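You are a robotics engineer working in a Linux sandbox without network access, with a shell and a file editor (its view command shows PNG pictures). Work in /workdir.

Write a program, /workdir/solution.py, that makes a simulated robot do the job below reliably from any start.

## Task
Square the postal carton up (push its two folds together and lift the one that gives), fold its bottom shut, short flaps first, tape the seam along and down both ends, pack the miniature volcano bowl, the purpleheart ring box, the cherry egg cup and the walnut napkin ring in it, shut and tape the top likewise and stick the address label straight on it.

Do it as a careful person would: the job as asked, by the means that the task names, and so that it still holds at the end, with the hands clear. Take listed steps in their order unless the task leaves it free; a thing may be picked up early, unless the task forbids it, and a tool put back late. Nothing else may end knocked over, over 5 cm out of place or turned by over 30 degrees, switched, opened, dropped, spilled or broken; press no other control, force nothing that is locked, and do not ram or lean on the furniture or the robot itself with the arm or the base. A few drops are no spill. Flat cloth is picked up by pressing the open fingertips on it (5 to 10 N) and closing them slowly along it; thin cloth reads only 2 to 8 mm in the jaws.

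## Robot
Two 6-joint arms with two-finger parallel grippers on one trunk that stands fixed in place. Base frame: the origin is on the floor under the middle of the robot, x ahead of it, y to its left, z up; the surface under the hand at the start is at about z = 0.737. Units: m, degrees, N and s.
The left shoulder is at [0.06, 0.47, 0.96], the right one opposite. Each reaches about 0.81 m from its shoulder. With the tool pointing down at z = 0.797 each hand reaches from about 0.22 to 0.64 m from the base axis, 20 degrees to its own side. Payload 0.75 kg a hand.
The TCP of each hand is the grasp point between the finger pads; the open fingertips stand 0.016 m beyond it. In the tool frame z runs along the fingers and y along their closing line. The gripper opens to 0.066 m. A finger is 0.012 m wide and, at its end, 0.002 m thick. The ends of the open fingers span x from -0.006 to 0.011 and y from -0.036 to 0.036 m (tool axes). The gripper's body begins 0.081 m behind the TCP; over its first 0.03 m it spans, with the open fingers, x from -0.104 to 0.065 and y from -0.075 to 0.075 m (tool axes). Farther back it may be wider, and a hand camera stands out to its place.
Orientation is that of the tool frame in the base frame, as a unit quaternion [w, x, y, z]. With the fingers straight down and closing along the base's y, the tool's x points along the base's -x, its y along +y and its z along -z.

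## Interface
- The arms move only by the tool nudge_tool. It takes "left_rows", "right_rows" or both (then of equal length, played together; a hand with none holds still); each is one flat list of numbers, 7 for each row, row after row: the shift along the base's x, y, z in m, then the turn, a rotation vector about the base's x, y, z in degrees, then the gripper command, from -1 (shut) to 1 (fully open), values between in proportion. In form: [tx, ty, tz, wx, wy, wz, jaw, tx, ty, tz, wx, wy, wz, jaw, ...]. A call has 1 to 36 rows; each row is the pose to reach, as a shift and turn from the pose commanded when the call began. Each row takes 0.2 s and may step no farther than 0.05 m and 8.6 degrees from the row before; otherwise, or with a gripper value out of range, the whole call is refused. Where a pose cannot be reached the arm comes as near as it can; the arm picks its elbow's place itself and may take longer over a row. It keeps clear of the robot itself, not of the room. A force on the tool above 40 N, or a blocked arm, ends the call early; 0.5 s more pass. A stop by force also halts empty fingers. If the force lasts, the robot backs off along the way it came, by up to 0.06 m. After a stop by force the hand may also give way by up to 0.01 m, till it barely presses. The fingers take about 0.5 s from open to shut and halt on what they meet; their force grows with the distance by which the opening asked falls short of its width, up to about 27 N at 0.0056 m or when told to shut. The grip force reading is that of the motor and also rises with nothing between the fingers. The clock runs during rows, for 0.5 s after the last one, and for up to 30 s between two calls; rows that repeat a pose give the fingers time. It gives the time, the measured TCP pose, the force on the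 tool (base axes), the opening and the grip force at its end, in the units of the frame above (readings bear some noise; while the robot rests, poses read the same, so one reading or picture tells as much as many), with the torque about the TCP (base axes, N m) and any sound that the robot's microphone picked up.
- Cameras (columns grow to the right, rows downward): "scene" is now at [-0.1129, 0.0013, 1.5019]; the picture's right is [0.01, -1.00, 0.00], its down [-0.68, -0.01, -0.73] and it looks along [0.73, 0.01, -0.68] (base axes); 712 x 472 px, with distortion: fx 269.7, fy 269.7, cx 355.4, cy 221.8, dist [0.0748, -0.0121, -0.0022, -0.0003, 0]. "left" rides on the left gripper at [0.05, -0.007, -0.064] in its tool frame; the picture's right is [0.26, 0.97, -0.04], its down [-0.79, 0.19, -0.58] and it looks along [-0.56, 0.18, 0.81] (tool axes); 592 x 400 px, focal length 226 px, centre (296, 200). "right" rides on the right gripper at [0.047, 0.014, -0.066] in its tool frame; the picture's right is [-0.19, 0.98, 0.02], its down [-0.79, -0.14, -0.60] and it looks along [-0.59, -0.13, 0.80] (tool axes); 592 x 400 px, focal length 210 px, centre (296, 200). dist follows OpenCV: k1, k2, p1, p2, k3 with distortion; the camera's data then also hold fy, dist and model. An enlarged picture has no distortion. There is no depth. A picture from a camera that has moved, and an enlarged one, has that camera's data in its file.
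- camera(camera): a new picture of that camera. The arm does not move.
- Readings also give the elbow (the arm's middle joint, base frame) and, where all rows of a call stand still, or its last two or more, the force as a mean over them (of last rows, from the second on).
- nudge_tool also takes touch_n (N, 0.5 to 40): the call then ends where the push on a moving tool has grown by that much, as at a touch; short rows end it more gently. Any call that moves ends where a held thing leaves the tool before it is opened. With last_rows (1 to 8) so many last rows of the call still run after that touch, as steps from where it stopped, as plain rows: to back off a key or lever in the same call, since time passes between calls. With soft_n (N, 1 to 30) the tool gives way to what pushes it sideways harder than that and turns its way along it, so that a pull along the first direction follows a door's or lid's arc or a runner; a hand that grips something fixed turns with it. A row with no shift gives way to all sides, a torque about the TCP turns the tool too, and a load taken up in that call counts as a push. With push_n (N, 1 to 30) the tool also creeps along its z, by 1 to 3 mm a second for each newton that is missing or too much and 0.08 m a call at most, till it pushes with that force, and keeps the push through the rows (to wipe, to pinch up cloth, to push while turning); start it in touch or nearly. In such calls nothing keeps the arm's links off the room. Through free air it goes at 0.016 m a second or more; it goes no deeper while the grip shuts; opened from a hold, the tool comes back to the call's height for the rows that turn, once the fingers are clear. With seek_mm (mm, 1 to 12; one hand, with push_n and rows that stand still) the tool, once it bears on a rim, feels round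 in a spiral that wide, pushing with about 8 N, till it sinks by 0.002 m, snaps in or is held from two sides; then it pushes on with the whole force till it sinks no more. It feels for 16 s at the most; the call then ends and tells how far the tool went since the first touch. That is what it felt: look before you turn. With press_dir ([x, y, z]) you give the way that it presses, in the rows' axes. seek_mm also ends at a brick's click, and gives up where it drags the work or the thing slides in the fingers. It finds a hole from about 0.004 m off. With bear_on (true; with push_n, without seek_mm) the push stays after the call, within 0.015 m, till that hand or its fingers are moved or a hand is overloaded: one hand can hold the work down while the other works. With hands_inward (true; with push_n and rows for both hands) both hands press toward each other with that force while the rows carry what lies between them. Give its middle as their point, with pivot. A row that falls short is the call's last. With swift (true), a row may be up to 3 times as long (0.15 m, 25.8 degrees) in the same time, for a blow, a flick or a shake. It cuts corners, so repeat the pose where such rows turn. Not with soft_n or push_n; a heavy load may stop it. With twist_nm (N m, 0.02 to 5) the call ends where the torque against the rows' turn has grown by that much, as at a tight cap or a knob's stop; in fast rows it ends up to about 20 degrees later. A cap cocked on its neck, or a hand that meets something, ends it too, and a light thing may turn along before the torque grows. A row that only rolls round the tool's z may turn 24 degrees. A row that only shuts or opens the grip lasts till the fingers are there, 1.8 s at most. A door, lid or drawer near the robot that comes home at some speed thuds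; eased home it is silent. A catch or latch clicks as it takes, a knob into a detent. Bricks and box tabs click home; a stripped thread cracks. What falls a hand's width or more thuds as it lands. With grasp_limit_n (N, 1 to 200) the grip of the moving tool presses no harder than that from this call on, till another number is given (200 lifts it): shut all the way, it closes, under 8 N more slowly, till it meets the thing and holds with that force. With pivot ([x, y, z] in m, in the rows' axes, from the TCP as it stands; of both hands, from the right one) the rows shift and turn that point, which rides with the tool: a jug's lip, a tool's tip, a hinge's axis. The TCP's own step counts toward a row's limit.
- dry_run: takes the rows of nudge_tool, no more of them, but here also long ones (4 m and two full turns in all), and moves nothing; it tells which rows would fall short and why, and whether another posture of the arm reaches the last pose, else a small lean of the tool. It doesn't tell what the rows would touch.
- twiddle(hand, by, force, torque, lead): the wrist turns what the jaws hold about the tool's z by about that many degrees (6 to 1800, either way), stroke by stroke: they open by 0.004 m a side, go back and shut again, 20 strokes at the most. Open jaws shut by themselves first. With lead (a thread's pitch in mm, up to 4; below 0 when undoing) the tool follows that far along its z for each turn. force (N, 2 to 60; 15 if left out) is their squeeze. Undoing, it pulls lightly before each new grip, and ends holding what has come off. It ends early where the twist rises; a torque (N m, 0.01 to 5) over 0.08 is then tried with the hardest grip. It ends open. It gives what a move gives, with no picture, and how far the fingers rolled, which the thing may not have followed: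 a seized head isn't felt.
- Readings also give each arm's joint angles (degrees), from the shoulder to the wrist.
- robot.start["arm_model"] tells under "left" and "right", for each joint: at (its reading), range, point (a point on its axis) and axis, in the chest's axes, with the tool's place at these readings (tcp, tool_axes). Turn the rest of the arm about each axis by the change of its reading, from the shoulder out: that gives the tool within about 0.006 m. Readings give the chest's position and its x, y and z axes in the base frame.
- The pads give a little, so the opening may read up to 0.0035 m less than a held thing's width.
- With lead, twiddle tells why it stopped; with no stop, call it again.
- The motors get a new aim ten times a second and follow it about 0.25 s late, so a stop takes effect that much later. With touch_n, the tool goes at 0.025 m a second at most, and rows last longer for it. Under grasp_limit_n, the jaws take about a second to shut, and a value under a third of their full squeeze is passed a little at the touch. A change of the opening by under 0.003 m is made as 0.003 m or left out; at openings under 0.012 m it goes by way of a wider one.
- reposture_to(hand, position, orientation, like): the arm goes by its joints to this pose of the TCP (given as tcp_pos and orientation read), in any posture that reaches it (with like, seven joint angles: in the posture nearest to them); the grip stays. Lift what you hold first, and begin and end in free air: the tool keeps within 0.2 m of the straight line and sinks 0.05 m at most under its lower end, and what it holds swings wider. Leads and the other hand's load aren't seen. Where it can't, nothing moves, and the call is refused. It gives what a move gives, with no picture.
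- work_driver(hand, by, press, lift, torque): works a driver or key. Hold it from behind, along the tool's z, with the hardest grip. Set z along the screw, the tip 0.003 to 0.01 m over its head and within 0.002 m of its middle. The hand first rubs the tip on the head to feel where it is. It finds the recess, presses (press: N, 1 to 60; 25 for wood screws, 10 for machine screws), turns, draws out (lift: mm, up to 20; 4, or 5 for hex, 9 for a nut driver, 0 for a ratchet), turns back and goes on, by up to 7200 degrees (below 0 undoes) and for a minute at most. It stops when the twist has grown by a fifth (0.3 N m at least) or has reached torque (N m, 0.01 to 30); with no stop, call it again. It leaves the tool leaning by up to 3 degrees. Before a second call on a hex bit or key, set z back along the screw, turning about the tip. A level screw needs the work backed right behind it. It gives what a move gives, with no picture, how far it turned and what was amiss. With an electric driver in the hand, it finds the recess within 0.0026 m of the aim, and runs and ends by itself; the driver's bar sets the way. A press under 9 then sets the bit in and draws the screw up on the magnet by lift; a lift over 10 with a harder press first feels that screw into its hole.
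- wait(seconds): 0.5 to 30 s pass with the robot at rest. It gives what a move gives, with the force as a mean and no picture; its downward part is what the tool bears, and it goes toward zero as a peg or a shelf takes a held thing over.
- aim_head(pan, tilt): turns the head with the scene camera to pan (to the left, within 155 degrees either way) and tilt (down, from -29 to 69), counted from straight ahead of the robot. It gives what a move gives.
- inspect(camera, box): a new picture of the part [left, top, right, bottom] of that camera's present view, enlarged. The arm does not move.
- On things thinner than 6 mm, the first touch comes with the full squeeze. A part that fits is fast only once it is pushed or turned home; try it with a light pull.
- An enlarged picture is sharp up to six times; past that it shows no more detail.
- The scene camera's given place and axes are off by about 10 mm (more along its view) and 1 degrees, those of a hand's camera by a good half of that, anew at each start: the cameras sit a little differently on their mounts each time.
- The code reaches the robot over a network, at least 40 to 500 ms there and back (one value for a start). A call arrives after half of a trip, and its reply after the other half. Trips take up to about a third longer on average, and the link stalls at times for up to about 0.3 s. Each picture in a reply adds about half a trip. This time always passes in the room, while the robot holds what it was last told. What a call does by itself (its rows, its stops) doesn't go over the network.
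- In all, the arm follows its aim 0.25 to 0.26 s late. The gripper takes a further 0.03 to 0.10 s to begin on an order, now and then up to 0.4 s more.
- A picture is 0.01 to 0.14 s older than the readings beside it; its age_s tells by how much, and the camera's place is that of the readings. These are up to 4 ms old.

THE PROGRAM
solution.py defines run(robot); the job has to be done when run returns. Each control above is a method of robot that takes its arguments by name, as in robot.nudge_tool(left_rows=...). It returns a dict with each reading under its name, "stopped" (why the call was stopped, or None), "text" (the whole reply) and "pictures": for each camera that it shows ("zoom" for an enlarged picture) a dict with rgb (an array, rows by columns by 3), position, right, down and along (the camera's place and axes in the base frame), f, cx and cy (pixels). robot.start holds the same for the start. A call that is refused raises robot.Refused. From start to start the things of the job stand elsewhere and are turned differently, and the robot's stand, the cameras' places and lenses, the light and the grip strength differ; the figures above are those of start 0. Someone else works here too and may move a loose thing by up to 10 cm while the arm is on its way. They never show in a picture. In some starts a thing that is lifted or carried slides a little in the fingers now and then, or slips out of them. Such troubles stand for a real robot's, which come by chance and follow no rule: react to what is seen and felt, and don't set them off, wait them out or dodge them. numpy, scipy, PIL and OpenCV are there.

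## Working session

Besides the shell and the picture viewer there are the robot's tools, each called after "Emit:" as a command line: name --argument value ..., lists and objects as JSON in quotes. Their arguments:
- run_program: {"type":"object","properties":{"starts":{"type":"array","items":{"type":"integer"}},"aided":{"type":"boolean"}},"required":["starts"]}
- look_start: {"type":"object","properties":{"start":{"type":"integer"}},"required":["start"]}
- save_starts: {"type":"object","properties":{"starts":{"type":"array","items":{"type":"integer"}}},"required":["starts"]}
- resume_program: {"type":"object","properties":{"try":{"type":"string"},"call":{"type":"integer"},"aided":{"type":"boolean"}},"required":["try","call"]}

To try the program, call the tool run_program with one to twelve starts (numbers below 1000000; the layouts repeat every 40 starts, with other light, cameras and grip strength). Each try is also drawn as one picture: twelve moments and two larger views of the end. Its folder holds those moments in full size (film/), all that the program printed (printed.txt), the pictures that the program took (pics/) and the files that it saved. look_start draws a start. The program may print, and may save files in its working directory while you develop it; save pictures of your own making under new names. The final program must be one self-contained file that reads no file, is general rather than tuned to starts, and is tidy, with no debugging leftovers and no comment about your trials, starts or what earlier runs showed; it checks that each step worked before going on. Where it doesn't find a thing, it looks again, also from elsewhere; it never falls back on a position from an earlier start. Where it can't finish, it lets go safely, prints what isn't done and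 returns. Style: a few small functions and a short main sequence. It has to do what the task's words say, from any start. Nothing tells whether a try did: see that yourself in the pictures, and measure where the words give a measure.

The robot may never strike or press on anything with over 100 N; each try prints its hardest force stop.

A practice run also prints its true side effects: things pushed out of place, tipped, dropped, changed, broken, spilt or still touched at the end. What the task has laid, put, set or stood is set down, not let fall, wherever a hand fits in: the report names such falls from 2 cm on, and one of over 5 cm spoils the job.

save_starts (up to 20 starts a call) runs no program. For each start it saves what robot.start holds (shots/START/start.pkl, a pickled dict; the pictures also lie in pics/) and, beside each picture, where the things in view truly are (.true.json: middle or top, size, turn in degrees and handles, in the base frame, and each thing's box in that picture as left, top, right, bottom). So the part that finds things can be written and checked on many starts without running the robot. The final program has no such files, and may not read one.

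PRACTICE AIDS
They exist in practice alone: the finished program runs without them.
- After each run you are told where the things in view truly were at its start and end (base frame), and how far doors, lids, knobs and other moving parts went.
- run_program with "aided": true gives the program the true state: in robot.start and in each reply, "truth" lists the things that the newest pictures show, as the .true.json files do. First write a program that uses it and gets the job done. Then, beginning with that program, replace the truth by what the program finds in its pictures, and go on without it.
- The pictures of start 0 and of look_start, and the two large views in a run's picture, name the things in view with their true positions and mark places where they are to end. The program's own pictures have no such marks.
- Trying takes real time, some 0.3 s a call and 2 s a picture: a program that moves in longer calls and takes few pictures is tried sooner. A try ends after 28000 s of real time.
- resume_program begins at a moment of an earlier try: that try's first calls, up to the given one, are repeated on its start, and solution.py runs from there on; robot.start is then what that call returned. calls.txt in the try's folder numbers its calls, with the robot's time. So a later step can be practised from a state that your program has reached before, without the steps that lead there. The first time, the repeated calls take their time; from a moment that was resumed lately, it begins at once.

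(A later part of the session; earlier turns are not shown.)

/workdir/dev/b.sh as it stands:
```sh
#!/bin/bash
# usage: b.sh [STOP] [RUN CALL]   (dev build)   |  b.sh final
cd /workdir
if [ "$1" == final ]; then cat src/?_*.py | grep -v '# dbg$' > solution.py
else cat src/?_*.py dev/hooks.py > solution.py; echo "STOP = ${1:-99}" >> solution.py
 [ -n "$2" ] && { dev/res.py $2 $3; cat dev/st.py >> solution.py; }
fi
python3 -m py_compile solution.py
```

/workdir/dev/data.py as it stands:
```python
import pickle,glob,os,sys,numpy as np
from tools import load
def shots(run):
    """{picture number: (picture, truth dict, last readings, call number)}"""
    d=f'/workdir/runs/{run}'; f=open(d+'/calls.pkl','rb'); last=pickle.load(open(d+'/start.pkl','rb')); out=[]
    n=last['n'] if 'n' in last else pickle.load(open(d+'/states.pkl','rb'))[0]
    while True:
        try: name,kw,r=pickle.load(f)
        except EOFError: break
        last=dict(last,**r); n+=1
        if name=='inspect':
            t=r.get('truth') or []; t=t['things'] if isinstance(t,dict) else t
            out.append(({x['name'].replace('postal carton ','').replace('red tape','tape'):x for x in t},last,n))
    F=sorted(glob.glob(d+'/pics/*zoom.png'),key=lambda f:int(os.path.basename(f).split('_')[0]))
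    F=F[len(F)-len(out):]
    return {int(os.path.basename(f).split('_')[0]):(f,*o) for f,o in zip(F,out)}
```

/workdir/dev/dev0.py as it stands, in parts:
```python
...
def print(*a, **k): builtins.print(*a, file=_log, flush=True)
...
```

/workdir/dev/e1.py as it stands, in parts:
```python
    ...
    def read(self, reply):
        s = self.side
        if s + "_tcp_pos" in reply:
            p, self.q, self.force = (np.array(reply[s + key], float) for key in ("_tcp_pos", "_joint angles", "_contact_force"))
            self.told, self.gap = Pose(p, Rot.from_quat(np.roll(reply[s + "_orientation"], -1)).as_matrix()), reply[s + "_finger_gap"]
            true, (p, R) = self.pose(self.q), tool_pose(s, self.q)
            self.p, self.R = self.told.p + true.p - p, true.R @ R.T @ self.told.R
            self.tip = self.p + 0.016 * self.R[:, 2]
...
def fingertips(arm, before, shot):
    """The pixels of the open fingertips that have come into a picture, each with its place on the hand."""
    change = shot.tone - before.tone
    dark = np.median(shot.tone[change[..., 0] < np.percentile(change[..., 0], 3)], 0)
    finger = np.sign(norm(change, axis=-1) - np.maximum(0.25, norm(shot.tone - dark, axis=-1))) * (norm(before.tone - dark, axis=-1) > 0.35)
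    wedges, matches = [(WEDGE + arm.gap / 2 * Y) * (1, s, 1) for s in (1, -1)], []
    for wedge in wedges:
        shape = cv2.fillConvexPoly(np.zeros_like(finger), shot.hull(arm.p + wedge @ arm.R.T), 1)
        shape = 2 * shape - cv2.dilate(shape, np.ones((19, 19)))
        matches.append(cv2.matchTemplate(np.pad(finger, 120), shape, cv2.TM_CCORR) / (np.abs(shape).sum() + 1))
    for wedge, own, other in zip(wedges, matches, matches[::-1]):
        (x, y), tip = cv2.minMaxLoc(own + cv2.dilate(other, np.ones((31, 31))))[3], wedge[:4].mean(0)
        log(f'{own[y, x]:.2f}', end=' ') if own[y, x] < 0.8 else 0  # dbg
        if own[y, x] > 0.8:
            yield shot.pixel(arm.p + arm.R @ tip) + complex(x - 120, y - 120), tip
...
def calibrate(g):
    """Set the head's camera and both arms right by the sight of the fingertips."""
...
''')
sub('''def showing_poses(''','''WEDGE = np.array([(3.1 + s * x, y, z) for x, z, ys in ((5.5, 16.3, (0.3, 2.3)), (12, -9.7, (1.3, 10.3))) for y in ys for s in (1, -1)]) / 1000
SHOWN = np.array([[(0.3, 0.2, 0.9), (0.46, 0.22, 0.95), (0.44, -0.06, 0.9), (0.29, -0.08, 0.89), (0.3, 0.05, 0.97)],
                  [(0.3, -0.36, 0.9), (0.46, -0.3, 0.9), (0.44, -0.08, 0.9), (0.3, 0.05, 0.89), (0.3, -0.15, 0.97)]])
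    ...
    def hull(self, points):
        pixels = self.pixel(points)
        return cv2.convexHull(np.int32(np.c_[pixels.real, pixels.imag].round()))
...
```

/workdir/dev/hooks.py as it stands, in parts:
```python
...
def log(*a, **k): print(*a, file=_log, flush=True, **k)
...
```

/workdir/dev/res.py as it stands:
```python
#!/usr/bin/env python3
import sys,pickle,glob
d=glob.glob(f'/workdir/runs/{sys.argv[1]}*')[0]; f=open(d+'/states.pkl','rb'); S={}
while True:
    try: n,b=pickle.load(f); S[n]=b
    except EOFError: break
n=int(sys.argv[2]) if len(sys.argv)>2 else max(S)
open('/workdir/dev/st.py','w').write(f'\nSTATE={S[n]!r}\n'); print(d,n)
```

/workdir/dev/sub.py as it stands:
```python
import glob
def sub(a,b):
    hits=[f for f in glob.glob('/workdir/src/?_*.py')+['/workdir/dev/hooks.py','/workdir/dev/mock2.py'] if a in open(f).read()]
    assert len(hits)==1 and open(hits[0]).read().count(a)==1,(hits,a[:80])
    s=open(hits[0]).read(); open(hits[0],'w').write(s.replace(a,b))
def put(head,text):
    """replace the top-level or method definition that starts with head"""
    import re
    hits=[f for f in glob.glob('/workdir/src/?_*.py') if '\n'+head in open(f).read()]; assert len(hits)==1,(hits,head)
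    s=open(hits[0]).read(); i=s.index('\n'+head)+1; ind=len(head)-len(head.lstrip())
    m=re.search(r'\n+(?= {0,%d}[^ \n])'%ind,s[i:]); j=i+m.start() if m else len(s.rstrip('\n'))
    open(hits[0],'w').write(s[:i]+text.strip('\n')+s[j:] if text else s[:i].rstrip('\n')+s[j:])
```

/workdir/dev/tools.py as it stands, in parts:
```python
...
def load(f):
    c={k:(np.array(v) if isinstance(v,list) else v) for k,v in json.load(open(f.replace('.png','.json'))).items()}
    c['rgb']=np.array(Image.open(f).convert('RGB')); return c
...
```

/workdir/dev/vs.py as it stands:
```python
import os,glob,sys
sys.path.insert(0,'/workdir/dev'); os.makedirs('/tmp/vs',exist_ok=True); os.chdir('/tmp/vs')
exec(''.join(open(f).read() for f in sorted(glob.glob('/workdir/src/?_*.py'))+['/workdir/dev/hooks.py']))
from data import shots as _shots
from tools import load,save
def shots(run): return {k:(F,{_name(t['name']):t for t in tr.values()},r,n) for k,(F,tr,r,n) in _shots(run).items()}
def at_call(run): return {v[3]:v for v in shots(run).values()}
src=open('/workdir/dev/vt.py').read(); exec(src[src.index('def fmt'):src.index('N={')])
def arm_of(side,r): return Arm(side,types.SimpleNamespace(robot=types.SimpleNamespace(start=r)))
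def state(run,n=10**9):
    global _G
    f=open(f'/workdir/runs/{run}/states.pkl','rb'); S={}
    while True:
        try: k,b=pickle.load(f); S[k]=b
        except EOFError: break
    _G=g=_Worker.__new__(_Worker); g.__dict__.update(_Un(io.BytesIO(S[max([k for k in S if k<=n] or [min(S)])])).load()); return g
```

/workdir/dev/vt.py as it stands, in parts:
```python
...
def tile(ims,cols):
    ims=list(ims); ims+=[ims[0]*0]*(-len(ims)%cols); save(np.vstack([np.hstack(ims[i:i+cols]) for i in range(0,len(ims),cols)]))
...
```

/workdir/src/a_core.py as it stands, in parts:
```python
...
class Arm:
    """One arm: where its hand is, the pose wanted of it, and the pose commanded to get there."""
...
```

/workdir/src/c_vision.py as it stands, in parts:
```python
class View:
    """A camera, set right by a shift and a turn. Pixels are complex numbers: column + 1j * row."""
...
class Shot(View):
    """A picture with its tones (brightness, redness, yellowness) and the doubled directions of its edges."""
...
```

View /workdir/pics/m.png

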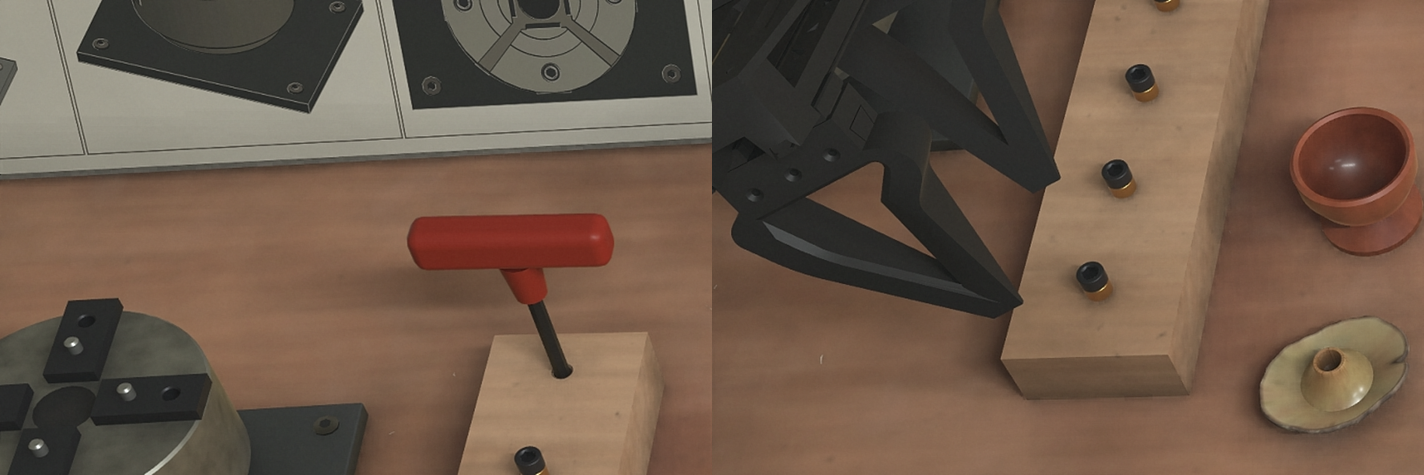

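```bash
cd /workdir/dev && cat > e3.py <<'E'
from sub import *
sub('''        shape = cv2.fillConvexPoly(np.zeros_like(finger), shot.hull(arm.p + wedge @ arm.R.T), 1)
        shape = 2 * shape - cv2.dilate(shape, np.ones((19, 19)))
''','''        end, whole = (cv2.fillConvexPoly(np.zeros_like(finger), shot.hull(arm.p + part @ arm.R.T), 1) for part in (wedge[:8], wedge))
        shape = (2 * whole - 1) * cv2.dilate(end, np.ones((19, 19)))
''')
sub('''WEDGE = np.array([(3.1 + s * x, y, z) for x, z, ys in ((5.5, 16.3, (0.3, 2.3)), (12, -9.7, (1.3, 10.3))) for y in ys for s in (1, -1)]) / 1000''',
'''WEDGE = np.array([(3.1 + s * (5.5 + d / 4), y, 16.3 - d) for d in (0, 10, 26) for y in (0.3 + d / 26, 2.3 + 0.31 * d) for s in (1, -1)]) / 1000''')
sub("(0.46, 0.22, 0.95)","(0.42, 0.18, 0.89)")
E
python3 e3.py; cat > t.py <<'E'
from vs import *
_log=sys.stdout
for s in (3,9,14):
  S=at_call(f'081_start{s}'); k=sorted(S)[:40]; it=iter(k)
  g=types.SimpleNamespace(left=arm_of('left',S[k[0]][2]),right=arm_of('right',S[k[0]][2]),swing=lambda *a:0,head=View(load(S[k[0]][0]),np.zeros(6))); g.arms=g.left,g.right
  def look(*a):
    n=next(it); [x.read(S[n][2]) for x in g.arms]; return Shot(load(S[n][0]),np.zeros(6))
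  g.look=look; Arm.swing=lambda *a:0; t=time.time(); calibrate(g); print(time.time()-t)
E
OMP_NUM_THREADS=1 python3 t.py
```

```text
4.171818733215332
4.086892604827881
4.156813383102417
```

```bash
cat /tmp/vs/log.txt
```

```text
0.69 0.33 0.48 0.79 0.44 0.69 0.79 0.50 0.44 0.76 0.78 0.51 0.66 0.68 0.69 0.68 
calib 44 0.47 1.4 | -2 -2 -8 -14 -7 13 | 2 -4 -0 6 -17 12 11 2 -1 0 | 21 -5 -0 -2 -51 1 -17 -2 2 0
0.76 0.79 0.76 0.68 0.66 0.22 0.78 0.69 0.73 
calib 51 0.51 1.5 | 4 2 9 3 -3 4 | 11 1 -0 3 -38 -32 20 -3 1 -2 | -7 -2 -0 1 28 -25 -45 2 -2 1
0.75 0.76 0.71 0.69 0.55 0.31 0.78 0.77 0.59 
calib 51 0.55 1.3 | 5 -2 5 -2 15 -5 | -4 1 -0 -2 9 -7 15 -1 6 1 | -9 -7 0 1 41 -12 3 0 -4 -2
```

```bash
cd /workdir/dev && cat > e3.py <<'E'
from sub import *
sub('''        log(f'{own[y, x]:.2f}', end=' ') if own[y, x] < 0.8 else 0  # dbg
        if own[y, x] > 0.8:''','''        if own[y, x] > 0.72:''')
sub("log('\\ncalib'","log('calib'")
E
python3 e3.py; cd ..; dev/b.sh
```

```text
(no output)
```

Emit:
run_program --starts '[3,9,14]' --aided true

```text
start 3: the program ran to its end; ended at 1142 s after 631 calls; force stops 0; side effects: none; picture: runs/082_start3/film.png
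truly, at the start (base frame, m): postal carton middle [0.425, -0.178, 0.744], turned -74.0 degrees; miniature volcano bowl middle [0.326, 0.137, 0.753], turned 116.0 degrees; postal carton inside top [0.382, -0.191, 0.821], turned -74.0 degrees; purpleheart ring box middle [0.481, 0.022, 0.762], turned -69.0 degrees; cherry egg cup middle [0.405, 0.125, 0.762], turned -72.0 degrees; walnut napkin ring middle [0.384, -0.013, 0.758], turned -74.0 degrees; address label middle [0.57, 0.014, 0.817], turned -90.0 degrees; postal carton back wall middle [0.467, -0.322, 0.753], turned to 178.0 degrees (shut 90.0, open 0.0); postal carton back bottom flap middle [0.382, -0.347, 0.753], turned to 0.0 degrees (shut 90.0, open 0.0); postal carton front bottom flap middle [0.339, -0.203, 0.744], turned to 0.0 degrees (shut 90.0, open 0.0); postal carton left wall middle [0.416, -0.149, 0.75], turned to 2.0 degrees (shut 90.0, open 0.0); postal carton left bottom flap middle [0.335, -0.173, 0.75], turned to 0.0 degrees (shut 90.0, open 0.0); jaw screw middle [0.365, 0.219, 0.776], turned 173.0 degrees; postal carton back top flap middle [0.552, -0.297, 0.753], turned to 0.0 degrees (shut 90.0, open 0.0); jaw screw middle [0.41, 0.213, 0.776], turned 173.0 degrees; postal carton front top flap middle [0.51, -0.153, 0.744], turned to 0.0 degrees (shut 90.0, open 0.0)
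truly, at the end (base frame, m): postal carton middle [0.419, -0.051, 0.795], turned -17.0 degrees; miniature volcano bowl middle [0.368, -0.084, 0.76], turned 93.0 degrees; postal carton inside top [0.396, -0.125, 0.75], turned -17.0 degrees; purpleheart ring box middle [0.353, -0.154, 0.769], turned 124.0 degrees; cherry egg cup middle [0.43, -0.101, 0.768], turned -99.0 degrees; walnut napkin ring middle [0.425, -0.171, 0.765], turned 126.0 degrees; address label middle [0.413, -0.095, 0.847], turned -105.0 degrees; dovetail jaw middle [0.357, 0.405, 0.756], turned 26.0 degrees; dovetail jaw middle [0.352, 0.503, 0.756], turned 111.0 degrees; jaw screw middle [0.365, 0.219, 0.776], turned 173.0 degrees; red tape gun middle [0.38, -0.531, 0.771], turned 7.0 degrees; jaw screw middle [0.41, 0.213, 0.776], turned 173.0 degrees; jaw screw middle [0.456, 0.207, 0.776], turned 173.0 degrees; dovetail jaw middle [0.55, 0.529, 0.756], turned 60.0 degrees; screw rack middle [0.456, 0.207, 0.761], turned -97.0 degrees; postal carton back top flap middle [0.391, -0.163, 0.845], turned to 90.2 degrees (shut 90.0, open 0.0)
truly, parts that move: postal carton back wall turns from 90 (shut) to 0 (open) degrees: 178 at the start, 45 to 178 on the way, 92.5 at the end; postal carton back bottom flap turns from 90 (shut) to 0 (open) degrees: 0 at the start, -7.7 to 90.5 on the way, 90 at the end; postal carton front bottom flap turns from 90 (shut) to 0 (open) degrees: 0 at the start, -1 to 90.5 on the way, 90 at the end; postal carton left wall turns from 90 (shut) to 0 (open) degrees: 2 at the start, 2 to 135 on the way, 87.5 at the end; postal carton left bottom flap turns from 90 (shut) to 0 (open) degrees: 0 at the start, 0 to 154.1 on the way, 89.7 at the end; postal carton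 back top flap turns from 90 (shut) to 0 (open) degrees: 0 at the start, -44.5 to 90.4 on the way, 90.2 at the end; postal carton front top flap turns from 90 (shut) to 0 (open) degrees: 0 at the start, -35.6 to 90.4 on the way, 90.3 at the end; postal carton left top flap turns from 90 (shut) to 0 (open) degrees: 0 at the start, 0 to 150.6 on the way, 90 at the end

start 9: the program ran to its end; ended at 1211 s after 648 calls; force stops 0; side effects: none; picture: runs/082_start9/film.png
truly, at the start (base frame, m): postal carton middle [0.43, -0.087, 0.744], turned -97.0 degrees; miniature volcano bowl middle [0.298, 0.219, 0.753], turned 89.0 degrees; postal carton inside top [0.386, -0.082, 0.821], turned -97.0 degrees; purpleheart ring box middle [0.454, 0.182, 0.765], turned -179.0 degrees; cherry egg cup middle [0.286, 0.027, 0.762], turned -4.0 degrees; walnut napkin ring middle [0.372, 0.061, 0.758], turned 10.0 degrees; address label middle [0.554, 0.099, 0.818], turned -90.0 degrees; jaw screw middle [0.381, 0.335, 0.777], turned 165.0 degrees; jaw screw middle [0.426, 0.323, 0.777], turned 165.0 degrees; jaw screw middle [0.47, 0.311, 0.777], turned 165.0 degrees; red hex key middle [0.566, 0.284, 0.8], turned -106.0 degrees; jaw screw middle [0.514, 0.299, 0.777], turned 165.0 degrees; screw rack middle [0.47, 0.311, 0.761], turned -105.0 degrees; label feeder middle [0.58, 0.099, 0.78], turned -90.0 degrees; postal carton left bottom flap middle [0.349, -0.047, 0.751], turned to 0.0 degrees (shut 90.0, open 0.0); postal carton front bottom flap middle [0.342, -0.076, 0.744], turned to 0.0 degrees (shut 90.0, open 0.0)
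truly, at the end (base frame, m): postal carton middle [0.421, -0.023, 0.795], turned -17.0 degrees; miniature volcano bowl middle [0.366, -0.052, 0.76], turned 106.0 degrees; purpleheart ring box middle [0.368, -0.121, 0.771], turned -33.0 degrees; walnut napkin ring middle [0.429, -0.139, 0.765], turned -135.0 degrees; address label middle [0.416, -0.068, 0.848], turned -107.0 degrees; jaw screw middle [0.381, 0.335, 0.777], turned 165.0 degrees; dovetail jaw middle [0.299, 0.532, 0.756], turned 57.0 degrees; jaw screw middle [0.426, 0.323, 0.777], turned 165.0 degrees; jaw screw middle [0.47, 0.311, 0.777], turned 165.0 degrees; dovetail jaw middle [0.333, 0.63, 0.756], turned 74.0 degrees; screw rack middle [0.47, 0.311, 0.761], turned -105.0 degrees; jaw screw middle [0.514, 0.299, 0.777], turned 165.0 degrees; red tape gun middle [0.474, -0.419, 0.772], turned 13.0 degrees; red hex key middle [0.566, 0.284, 0.8], turned -106.0 degrees; dovetail jaw middle [0.44, 0.642, 0.756], turned 106.0 degrees; dovetail jaw middle [0.529, 0.549, 0.756], turned 46.0 degrees
truly, parts that move: postal carton left bottom flap turns from 90 (shut) to 0 (open) degrees: 0 at the start, 0 to 153.8 on the way, 89.7 at the end; postal carton front bottom flap turns from 90 (shut) to 0 (open) degrees: 0 at the start, -1.3 to 90.5 on the way, 90 at the end; postal carton left wall turns from 90 (shut) to 0 (open) degrees: 2 at the start, 2 to 135 on the way, 88.6 at the end; postal carton left top flap turns from 90 (shut) to 0 (open) degrees: 0 at the start, -0.1 to 149.9 on the way, 90 at the end; postal carton front top flap turns from 90 (shut) to 0 (open) degrees: 0 at the start, -35.8 to 90.3 on the way, 90.3 at the end; postal carton back wall turns from 90 (shut) to 0 (open)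 degrees: 178 at the start, 45 to 178 on the way, 91.4 at the end; postal carton back top flap turns from 90 (shut) to 0 (open) degrees: 0 at the start, -47.1 to 90.3 on the way, 90.2 at the end; postal carton back bottom flap turns from 90 (shut) to 0 (open) degrees: 0 at the start, -7.4 to 90.6 on the way, 90 at the end

start 14: the program ran to its end; ended at 667 s after 331 calls; force stops 0; side effects: none; picture: runs/082_start14/film.png
truly, at the start (base frame, m): postal carton middle [0.423, -0.08, 0.736], turned -85.0 degrees; miniature volcano bowl middle [0.333, 0.197, 0.744], turned -9.0 degrees; postal carton inside top [0.378, -0.083, 0.813], turned -85.0 degrees; purpleheart ring box middle [0.289, 0.101, 0.754], turned 87.0 degrees; cherry egg cup middle [0.36, 0.09, 0.755], turned -6.0 degrees; walnut napkin ring middle [0.437, 0.192, 0.75], turned -70.0 degrees; address label middle [0.605, 0.156, 0.809], turned -87.0 degrees; red hex key middle [0.534, 0.286, 0.791], turned -107.0 degrees; jaw screw middle [0.394, 0.329, 0.768], turned 163.0 degrees; jaw screw middle [0.438, 0.315, 0.768], turned 163.0 degrees; jaw screw middle [0.35, 0.343, 0.768], turned 163.0 degrees; jaw screw middle [0.482, 0.302, 0.768], turned 163.0 degrees; screw rack middle [0.438, 0.315, 0.753], turned -107.0 degrees; postal carton left bottom flap middle [0.336, -0.057, 0.742], turned to 0.0 degrees (shut 90.0, open 0.0); postal carton front bottom flap middle [0.334, -0.087, 0.736], turned to 0.0 degrees (shut 90.0, open 0.0); postal carton left wall middle [0.42, -0.05, 0.742], turned to 2.0 degrees (shut 90.0, open 0.0)
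truly, at the end (base frame, m): postal carton middle [0.473, -0.073, 0.861], turned 178.0 degrees; miniature volcano bowl middle [0.333, 0.197, 0.744], turned -9.0 degrees; postal carton inside top [0.471, -0.15, 0.905], turned 178.0 degrees; purpleheart ring box middle [0.301, 0.276, 0.754], turned 87.0 degrees; cherry egg cup middle [0.466, 0.118, 0.755], turned -6.0 degrees; walnut napkin ring middle [0.437, 0.192, 0.75], turned -70.0 degrees; address label middle [0.605, 0.156, 0.809], turned -87.0 degrees; jaw screw middle [0.35, 0.343, 0.768], turned 163.0 degrees; dovetail jaw middle [0.36, 0.461, 0.748], turned -6.0 degrees; jaw screw middle [0.394, 0.329, 0.768], turned 163.0 degrees; jaw screw middle [0.438, 0.315, 0.768], turned 163.0 degrees; postal carton back bottom flap middle [0.464, -0.188, 0.911], turned to 90.2 degrees (shut 90.0, open 0.0); dovetail jaw middle [0.377, 0.606, 0.748], turned 66.0 degrees; dovetail jaw middle [0.435, 0.557, 0.748], turned 142.0 degrees; red hex key middle [0.534, 0.286, 0.791], turned -107.0 degrees; screw rack middle [0.438, 0.315, 0.753], turned -107.0 degrees
truly, parts that move: postal carton left bottom flap turns from 90 (shut) to 0 (open) degrees: 0 at the start, 0 to 156.3 on the way, 93.5 at the end; postal carton front bottom flap turns from 90 (shut) to 0 (open) degrees: 0 at the start, -1.2 to 90.4 on the way, 90.3 at the end; postal carton left wall turns from 90 (shut) to 0 (open) degrees: 2 at the start, 2 to 135 on the way, 87.6 at the end; postal carton left top flap turns from 90 (shut) to 0 (open) degrees: 0 at the start, 0 to 0 on the way, 0 at the end; postal carton front top flap turns from 90 (shut) to 0 (open) degrees: 0 at the start, -0.5 to 5.5 on the way, -0.5 at the end; postal carton back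 wall turns from 90 (shut) to 0 (open) degrees: 178 at the start, 45 to 178 on the way, 92.4 at the end; postal carton back top flap turns from 90 (shut) to 0 (open) degrees: 0 at the start, -1.1 to 3.4 on the way, 3.4 at the end; postal carton back bottom flap turns from 90 (shut) to 0 (open) degrees: 0 at the start, -8.9 to 90.4 on the way, 90.2 at the end
```

```bash
cd /workdir; grep -E "^==|FAILED|covered|!|search|calib|table|ABORT|DONE|label" runs/082_start3/log.txt | sed 's/<[^>]*> //g' | grep -v "0.00 0.00" | cut -c1-150; echo; sed -n '/== 4/,$p' runs/082_start14/log.txt | grep -v miss | sed 's/<[^>]*> //g' | cut -c1-170
```

```text
calib 48 0.58 1.6 | -0 -2 -9 -15 -4 12 | 2 -2 -0 6 -17 11 10 2 -2 1 | 21 -3 -0 -1 -50 -0 -17 -2 2 0
  105 label feeder 0.90 563 15 1 | e -7 1 yaw -90
table e 3.8
== 0 square_up #0 call 115 t 174 cpu 20
== 1 stand #0 call 186 t 307 cpu 30
  search carton 0.43 0.60
== 2 fold_short_flaps #0 call 202 t 345 cpu 38
  ! 205 stopped in row 28 (left hand): the held thing left the tool
== 3 fold_long_flaps #0 call 213 t 376 cpu 39
== 4 tape #0 call 222 t 404 cpu 41
  covered 58 53 53 53 54 54 54 55 57 57 57 58
  covered 61 60 59 59 58 58 58 58 58 56 56 57
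  covered 43 44 45 46 47 43 41 40 39 40 39 39
== 5 tip_over #0 call 311 t 550 cpu 54
  search carton 0.39 0.56
== 5 tip_over #1 call 321 t 570 cpu 64
== 6 spread_flaps #0 call 329 t 599 cpu 66
== 7 pack_one #0 call 337 t 620 cpu 68
== 7 pack_one #1 call 357 t 644 cpu 71
== 8 pack_one #0 call 375 t 672 cpu 73
== 8 pack_one #1 call 396 t 701 cpu 76
== 9 pack_one #0 call 413 t 729 cpu 77
  search ring box 0.10 0.75
== 9 pack_one #1 call 435 t 758 cpu 80
== 10 pack_one #0 call 452 t 792 cpu 82
== 10 pack_one #1 call 469 t 814 cpu 85
== 11 fold_short_flaps #0 call 485 t 845 cpu 86
== 12 fold_long_flaps #0 call 494 t 874 cpu 88
== 13 tape #0 call 503 t 903 cpu 90
  covered 52 52 53 53 54 54 55 57 58 58 60 60
  covered 59 61 58 58 58 57 57 56 56 54 55 55
  covered 52 53 53 52 52 53 51 47 45 45 44 44
== 14 stick_label #0 call 590 t 1046 cpu 101
  591 label feeder 0.90 563 15 1 | e -7 1 yaw -90
  label yaw -15 0.65
  search label feeder 0.48 0.90
  598 label feeder 0.90 563 15 1 | e -7 1 yaw -90
  608 label 0.49 415 -91 -20 | e -6 4 yaw -108 TILT 16
  610 label 0.47 414 -88 -16 | e -7 3 yaw -105 TILT 17
  631 label 0.96 407 -94 -15 | e -6 1 yaw -105
== 15 run #0 call 631 t 1140 cpu 104
DONE

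== 4 tape #0 call 234 t 486 cpu 43
  235 tape gun 0.82 530 -434 18
  238 tape gun 0.80 530 -434 18 | e 0 3 yaw 18
  245 0.64 held 163 31 113 rot -0 8 1 e -0 2 2
  249 carton 0.00 423 -118 -15 94 85 100 88 80 | e 1 3 yaw 164 tilt 90 a 87 bb90 bf80 bl94 br93
  !! limit 308 right 30 sing 4 61 -11 0 127 -13 5 -29 odule_as_main:203/_run_code:88/tape:1307
  ! 308 right hand out of reach, approached as far as the arm can: row 20 (row 20: the arm can't take that pose from this posture; short b
  310 FAILED a move was cut short @1307: 470 -70 861 yaw 178 tilt 90 a 88 bb90 bf90 bl94 br92 | l 6 4 -2 F -2 2 16 g 53 | r -3 3 2 F -3 -2 -5 g 20
  !! limit 311 right 51 sing 5 64 -16 0 121 -15 13 -32 ule_as_main:203/_run_code:88/let_go:1422
  319 gun back: 530 -431 763 yaw 14 tilt 0 z -1 57 tip 476 -469 156 | l 6 4 -2 F -1 2 16 g 53 | r -1 0 -1 F 0 1 -3 g 52
  326 carton 0.41 468 -147 -2 92 91 110 109 110 | e ? yaw 178 tilt 90 a -1 bb90
  covered 46 43 43 43 44 44 45 45 46 47 47 49
  covered 51 50 49 49 48 48 48 47 47 48 47 47
ABORT ution.py", line 195, in swing
    ways = {arm: free_way(arm, pose, self.solids()) for arm, pose in zip(self.arms, (left, right))
                 ~~~~~~~~^^^^^^^^^^^^^^^^^^^^^^^^^^
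  File "solution.py", line 341, in free_way
    raise Failed(f"a place is out of the {arm.side} arm's reach")
<run_path>.Failed: a place is out of the right arm's reach
```

View /workdir/runs/082_start3/film.png

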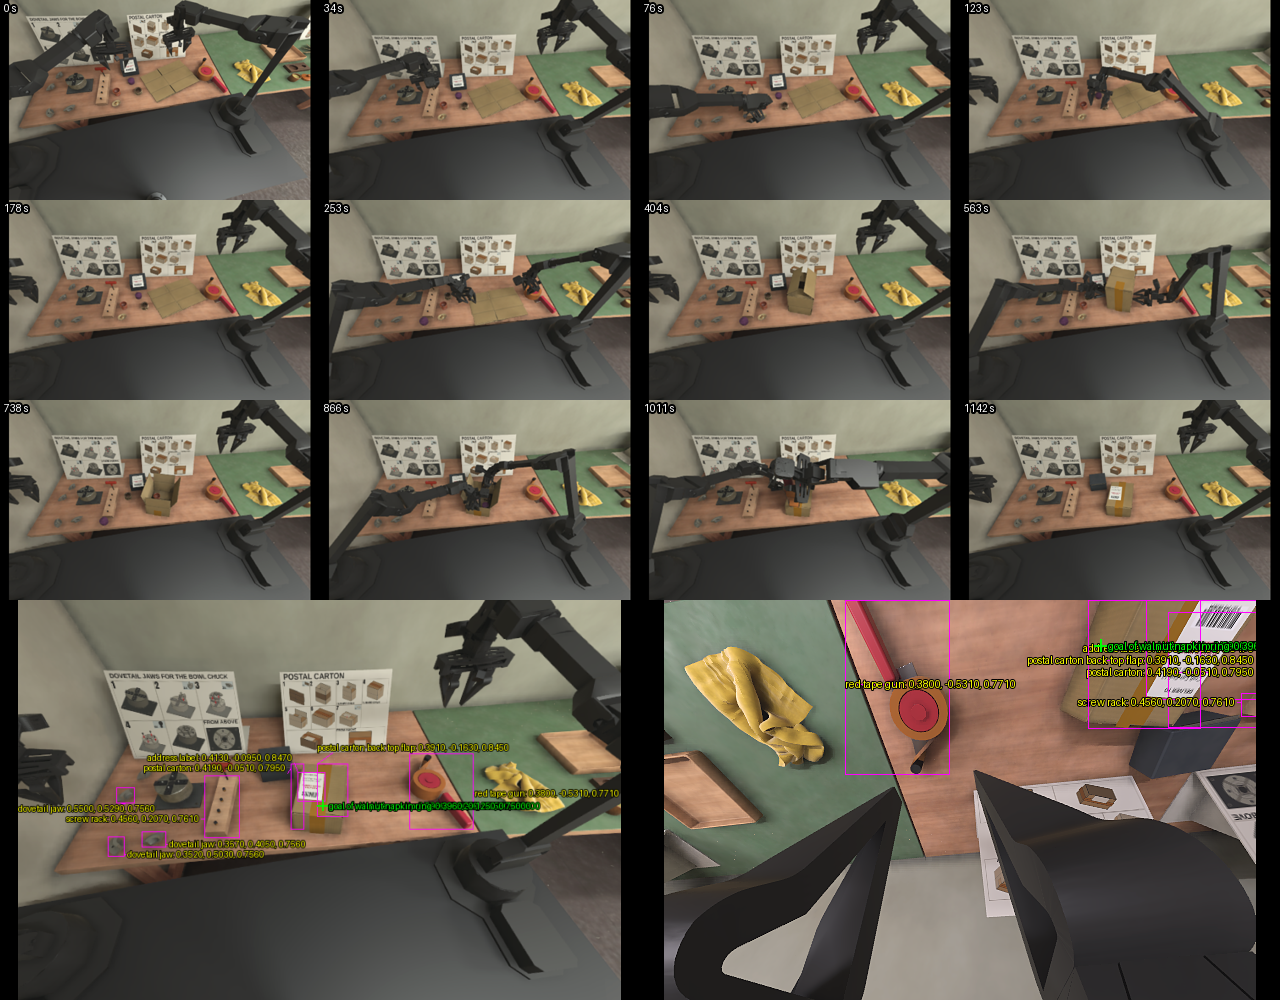

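```bash
cd /workdir
cat > dev/L.sh <<'E'
#!/bin/bash
# L.sh RUN_startN [from-regex [to-regex]] : log part;  no regex = digest
f=/workdir/runs/$1/log.txt
if [ -z "$2" ]; then grep -E "^== .* #[1-9]|FAILED|!|search|calib|table|ABORT|DONE|Error|Failed" $f | sed 's/<[^>]*> //g' | grep -vE "0.00 0.00|pack_one #1|tip_over #1" | cut -c1-${W:-140}
else sed -n "/$2/,/${3:-ZZZ}/p" $f | sed 's/<a rip[^>]*> /R /g' | cut -c1-${W:-160}; fi
E
chmod +x dev/L.sh; dev/L.sh 082_start14 "249 carton" FAILED; dev/L.sh 082_start9
```

```text
  249 carton 0.00 423 -118 -15 94 85 100 88 80 | e 1 3 yaw 164 tilt 90 a 87 bb90 bf80 bl94 br93
  252 0.52 e -7 0 -3 box -2 -3 -3 TRUE -139 -7 -54 miss -9 -2 -2 lag -6 -1 -0 fix 9 2 2
  254 0.55 e -5 2 -2 box -2 -3 -3 TRUE -131 -6 -53 miss 0 2 0 lag -5 -1 -0 fix 9 0 2
<rip>   256 0.54 e -4 1 -4 box -2 -3 -3 TRUE -122 -5 -54 miss -3 1 -2 lag 3 -1 1 fix 12 -1 4
<rip>   258 0.56 e -5 1 -3 box -2 -3 -3 TRUE -121 -6 -33 miss -4 -0 4 lag 1 -2 4 fix 13 -1 1
<rip>   260 0.57 e -6 1 -3 box -2 -3 -3 TRUE -120 -7 -19 miss -4 -1 3 lag -0 -2 5 fix 13 -0 -1
  262 0.59 e -8 2 -3 box -2 -3 -4 TRUE -114 -11 0 miss 1 -5 7 lag 5 -6 12 fix 16 3 -6
  265 0.60 e -3 1 -3 box -2 -3 -3 TRUE -99 -3 22 miss 0 3 -4 lag -3 -1 4 fix 16 -1 -1
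  267 0.59 e -4 1 -3 box -2 -3 -3 TRUE -97 -5 25 miss 0 1 -1 lag -3 0 3 fix 15 -2 -0
<rip>   269 0.58 e -3 2 -1 box -1 -3 -0 TRUE -98 -12 13 miss -1 -6 -0 lag -4 -0 1 fix 16 4 0
  272 0.60 e -0 3 -0 box -1 -2 -0 TRUE -94 -3 12 miss 6 4 -0 lag -1 -4 0 fix 9 0 0
<rip>   274 0.61 e -4 1 -3 box -1 -2 -0 TRUE -70 -8 12 miss 5 -3 -3 lag 7 -7 1 fix 6 3 1
<rip>   276 0.58 e -5 2 -2 box -2 -3 -0 TRUE -45 -5 12 miss 7 1 -1 lag 10 -6 0 fix 1 2 1
<rip>   278 0.56 e -3 4 -0 box -1 -2 -0 TRUE -28 -4 12 miss 3 3 -0 lag 10 -3 -0 fix -1 0 1
<rip>   280 0.52 e -0 3 1 box -1 -3 -0 TRUE -8 -5 12 miss 3 1 1 lag 10 -3 0 fix -3 -1 1
  283 0.59 e -1 4 1 box -0 -3 -0 TRUE -6 -5 12 miss 4 2 2 lag 11 -3 0 fix -7 -3 1
<rip, rip>   285 0.55 e 0 2 2 box 1 -2 -0 TRUE 17 -4 12 miss -1 1 3 lag 11 -2 -1 fix -6 -3 1
<rip>   287 0.51 e 1 4 4 box 0 -3 -0 TRUE 48 -6 12 miss 3 -0 4 lag 12 -2 0 fix -9 -3 1
<rip>   289 0.50 e 2 1 4 box 0 -3 -0 TRUE 71 -4 12 miss 1 -1 5 lag 12 -2 0 fix -9 -2 1
<rip>   291 0.51 e 2 3 5 box 0 -3 -0 TRUE 99 -3 12 miss 1 2 6 lag 12 -1 0 fix -10 -4 1
  294 0.58 e 8 -3 6 box -1 -3 -0 TRUE 121 5 1 miss -5 3 16 lag -2 2 7 fix -5 -6 -15
  296 0.57 e 10 -2 7 box -2 -3 -0 TRUE 124 1 -17 miss 1 0 0 lag -3 2 7 fix -6 -6 -16
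<rip>   298 0.57 e 1 -2 1 box 4 -2 -0 TRUE 123 5 -24 miss -1 6 -13 lag -12 5 12 fix -18 -12 -3
<rip>   301 0.52 e 3 -7 3 box 11 -2 -0 TRUE 122 2 -11 miss -7 -2 2 lag -8 4 14 fix -26 -10 -5
<rip>   303 0.60 e 6 -3 4 box 20 -3 -0 TRUE 122 3 -33 miss -13 3 -3 lag -8 5 10 fix -32 -13 -3
<rip>   305 0.57 e 7 1 5 box 24 -2 -0 TRUE 122 6 -47 miss -16 10 -0 lag -5 0 10 fix -35 -20 -3
  307 0.60 e 10 -2 6 box 22 -3 -0 TRUE 124 19 -67 miss -9 20 -5 lag -3 -0 8 fix -37 -34 1
  !! limit 308 right 30 sing 4 61 -11 0 127 -13 5 -29 odule_as_main:203/_run_code:88/tape:1307
  ! 308 right hand out of reach, approached as far as the arm can: row 20 (row 20: the arm can't take that pose from this posture; short b
<snap>   310 FAILED a move was cut short @1307: 470 -70 861 yaw 178 tilt 90 a 88 bb90 bf90 bl94 br92 | l 6 4 -2 F -2 2 16 g 53 | r -3 3 2 F -3 -2 -5 g 20
calib 54 0.50 1.5 | 4 0 9 6 -2 6 | 11 -0 0 5 -38 -32 21 -3 1 -3 | -6 -3 0 2 29 -24 -43 2 -1 1
table e 1.6
  search carton 0.36 0.52
  570 FAILED the tape gun does not follow the seam @1305: 422 -23 795 yaw -17 tilt 90 a 89 bf90 bl90 tb90 tf90 tl90 tr90 | l 4 4 -2 F -4 2 1
  search carton 0.43 0.61
  search label feeder 0.46 0.86
  612 FAILED the label is not in the hand @1394: 422 -23 795 yaw -17 tilt 90 a 89 bb90 bf90 bl90 tb90 tf90 tl90 tr90 | l -1 0 1 F -2 7 1 g 0
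== 14 stick_label #1 call 620 t 1148 cpu 105
  search label feeder 0.46 0.86
  640 FAILED a place is out of the right arm's reach @1400: 422 -23 795 yaw -17 tilt 90 a 89 bb90 bf90 bl90 tb90 tf90 tl90 tr90 | l -3 -1 -1
  !! limit 642 left -3 sing 52 73 30 0 79 -67 56 -178 ule_as_main:203/_run_code:88/let_go:1430
== 15 run #1 call 648 t 1209 cpu 108
DONE
```

```bash
cd /workdir && for s in 3 9; do grep -E "TRUE 1[01-9][0-9] |TRUE 9[0-9] |FAILED|held" runs/082_start$s/log.txt | sed 's/<rip[^>]*> /R/g' | cut -c1-120; echo; done; dev/L.sh 082_start9 "== 14" "== 15" | cut -c1-130
```

```text
  ! 205 stopped in row 28 (left hand): the held thing left the tool
  233 0.69 held 142 33 142 rot -5 1 -3 e 5 0 4
R  279 0.65 e 4 -0 5 box 4 -0 3 TRUE 103 0 12 miss 3 -0 2 lag 14 -3 -0 fix -14 1 2
  282 0.60 e 8 -1 5 box 3 -0 3 TRUE 124 1 -6 miss -6 -1 7 lag 2 -1 3 fix -7 1 -5
  284 0.61 e 10 -2 6 box 3 -0 3 TRUE 123 5 -12 miss -5 3 1 lag -4 2 4 fix -2 -1 -6
R  286 0.57 e 14 -7 8 box 4 -0 3 TRUE 122 7 -29 miss 10 -0 -14 lag -14 3 13 fix -16 -1 8
R  288 0.56 e 12 -9 10 box 4 -1 3 TRUE 121 5 -39 miss 8 -2 -7 lag -9 5 5 fix -22 1 13
  290 0.58 e 15 -5 12 box 4 -0 3 TRUE 122 6 -50 miss 12 0 -1 lag -4 3 4 fix -25 1 13
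  292 0.66 e 17 -1 12 box 5 -0 3 TRUE 121 6 -67 miss 12 4 -2 lag -3 3 4 fix -27 -2 14
  514 0.69 held 138 29 144 rot -5 2 -3 e -2 4 -1
R  555 0.58 e 2 3 2 box 5 1 4 TRUE 104 -0 12 miss 1 1 -1 lag 12 -2 -0 fix -13 -7 2
  558 0.63 e 7 1 3 box 4 0 4 TRUE 122 3 -5 miss -10 2 4 lag -1 0 5 fix -3 -9 -2
  560 0.64 e 7 3 5 box 4 0 4 TRUE 131 2 -13 miss -1 3 -1 lag -3 3 4 fix -1 -12 -1
R  562 0.62 e 8 2 5 box 4 1 4 TRUE 120 13 -25 miss 2 13 -14 lag -16 5 10 fix -17 -25 13
R  565 0.59 e 6 1 5 box 4 1 4 TRUE 122 -1 -18 miss 3 -3 -7 lag -4 -0 8 fix -21 -23 20
R  567 0.57 e 7 -1 4 box 4 0 4 TRUE 122 5 -30 miss 4 3 -4 lag -3 2 6 fix -23 -24 23
R  569 0.56 e 6 -0 6 box 4 0 4 TRUE 123 6 -47 miss 4 4 -4 lag -3 4 6 fix -25 -27 26
<snap, rip>   571 0.54 e 7 -4 5 box 4 0 4 TRUE 122 6 -60 miss 4 0 -3 lag -3 3 5 fix -27 -27 28

  231 0.66 held 147 31 133 rot -1 2 2 e 0 -4 9
R  272 0.55 e -5 -3 3 box -5 -5 2 TRUE 105 1 12 miss 4 1 1 lag 17 -0 -0 fix -22 -4 2
  275 0.57 e -1 -6 5 box -6 -5 2 TRUE 122 2 -7 miss -9 -1 6 lag 8 -3 9 fix -13 -4 -4
  277 0.61 e -4 -6 3 box -6 -5 2 TRUE 122 7 -15 miss -11 4 -3 lag -1 2 4 fix -2 -8 -1
  279 0.60 e -5 -4 3 box -6 -5 2 TRUE 134 5 -13 miss -0 3 -1 lag -0 4 4 fix -2 -11 0
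R  281 0.54 e -3 -5 3 box -5 -5 2 TRUE 123 16 -21 miss 4 14 -10 lag -15 8 13 fix -17 -25 10
R  284 0.47 e -2 -7 3 box -6 -6 2 TRUE 123 -2 -19 miss 6 -5 -8 lag -6 3 11 fix -24 -20 18
  286 0.45 e 0 -7 5 box -5 -5 2 TRUE 122 6 -36 miss 7 3 -7 lag -2 5 5 fix -25 -22 23
R  288 0.43 e -0 -7 6 box -5 -5 2 TRUE 123 6 -47 miss 7 2 -1 lag -4 5 7 fix -28 -24 24
  290 0.41 e 2 -7 7 box -5 -5 2 TRUE 123 6 -62 miss 10 2 -1 lag -3 4 8 fix -30 -25 24
  513 0.65 held 148 31 132 rot -2 3 1 e -1 -2 8
R  560 0.54 e -4 -1 4 box -3 -4 3 TRUE 112 17 10 miss 11 18 -1 lag 25 5 -7 fix -31 -34 -1
<snap> R  563 0.54 e -4 -5 2 box -4 -3 3 TRUE 111 4 11 miss -24 1 20 lag 7 -10 22 fix -7 -35 -21
  565 0.54 e -3 -4 2 box -4 -4 3 TRUE 132 12 -29 miss -3 10 -19 lag -1 -2 6 fix -4 -45 -2
  567 0.53 e -5 -6 2 box -4 -4 3 TRUE 130 7 -10 miss -6 3 -1 lag -6 2 5 fix 2 -48 -1
R  569 0.51 e -3 -3 2 box -4 -4 3 TRUE 124 16 -19 miss 4 15 -10 lag -20 7 13 fix -19 -63 10
  570 FAILED the tape gun does not follow the seam @1305: 422 -23 795 yaw -17 tilt 90 a 89 bf90 bl90 tb90 tf90 tl90 tr90
  612 FAILED the label is not in the hand @1394: 422 -23 795 yaw -17 tilt 90 a 89 bb90 bf90 bl90 tb90 tf90 tl90 tr90 | l
  640 FAILED a place is out of the right arm's reach @1400: 422 -23 795 yaw -17 tilt 90 a 89 bb90 bf90 bl90 tb90 tf90 tl

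== 14 stick_label #0 call 593 t 1089 cpu 102
  594 label feeder 0.85 555 102 0 | e 1 3 yaw -90
  label yaw 0 0.8
  search label feeder 0.46 0.86
  601 label feeder 0.85 555 102 0 | e 1 3 yaw -90
  606 pinch: 554 99 818 yaw -90 tilt 0 z 72 73 tip 512 100 80 | l -0 -2 -1 F 0 -2 -4 g 0
  608 lifted: 554 99 818 yaw -90 tilt 0 z 72 73 tip 482 103 172 | l -0 1 -2 F 4 -4 -3 g 0
  611 label -0.00 419 -64 -17 | e -135 -163 yaw -90
  612 FAILED the label is not in the hand @1394: 422 -23 795 yaw -17 tilt 90 a 89 bb90 bf90 bl90 tb90 tf90 tl90 tr90 | l -1 0 1 F 
  619 carton 0.46 409 -95 -17 84 52 89 41 88 | e ? yaw -17 tilt 90 a -1 
  620 label -0.00 419 -64 -17 | e -135 -163 yaw -90
== 14 stick_label #1 call 620 t 1148 cpu 105
  621 label feeder 0.86 555 102 0 | e 1 3 yaw -90
  label yaw 0 0.8
  search label feeder 0.46 0.86
  628 label feeder 0.86 555 102 0 | e 1 3 yaw -90
  633 pinch: 555 99 824 yaw -90 tilt 0 z 73 85 tip 510 100 79 | l -2 -2 -2 F -1 0 -1 g 0
  635 lifted: 518 100 894 yaw -90 tilt 33 z 121 176 tip 480 102 171 | l -2 0 -4 F 4 -4 -4 g 0
  638 label 0.53 418 -63 -18 | e 0 6 yaw -107 TILT 14
  640 FAILED a place is out of the right arm's reach @1400: 422 -23 795 yaw -17 tilt 90 a 89 bb90 bf90 bl90 tb90 tf90 tl90 tr90 | 
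  !! limit 642 left -3 sing 52 73 30 0 79 -67 56 -178 ule_as_main:203/_run_code:88/let_go:1430
  647 carton 0.45 409 -94 -17 85 97 89 41 95 | e ? yaw -17 tilt 90 a -1 
  648 label 0.94 419 -64 -17 | e 3 4 yaw -107
== 15 run #1 call 648 t 1209 cpu 108
```

```bash
cd /workdir && dev/L.sh 082_start9 "570 FAILED" "== 14" | cut -c1-110; ls runs/082_start9/pics | wc -l; cd dev; cat > t.py <<'E'
from vs import *
S=at_call('082_start9'); k=[n for n in sorted(S) if 583<n<607]; print(k)
tile([load(S[n][0])['rgb'] for n in (k[1],k[2],k[3],606)],2)
E
python3 t.py
```

```text
  570 FAILED the tape gun does not follow the seam @1305: 422 -23 795 yaw -17 tilt 90 a 89 bf90 bl90 tb90 tf90
<snap>   579 gun back:  | l 4 4 -2 F -3 1 17 g 52 | r 3 -2 -1 F 1 -0 -2 g 53
  search carton 0.43 0.61
  588 carton 0.46 409 -95 -17 84 52 89 41 89 | e ? yaw -17 tilt 90 a -1 
  covered 55 52 51 53 53 53 54 55 57 56 58 59
  covered 57 54 53 52 50 50 49 48 48 49 49 43
  covered 39 39 39 39 42 41 41 42 43 41 42 41
== 14 stick_label #0 call 593 t 1089 cpu 102
496
[586, 587, 588, 589, 592, 594, 597, 600, 601, 606]
```

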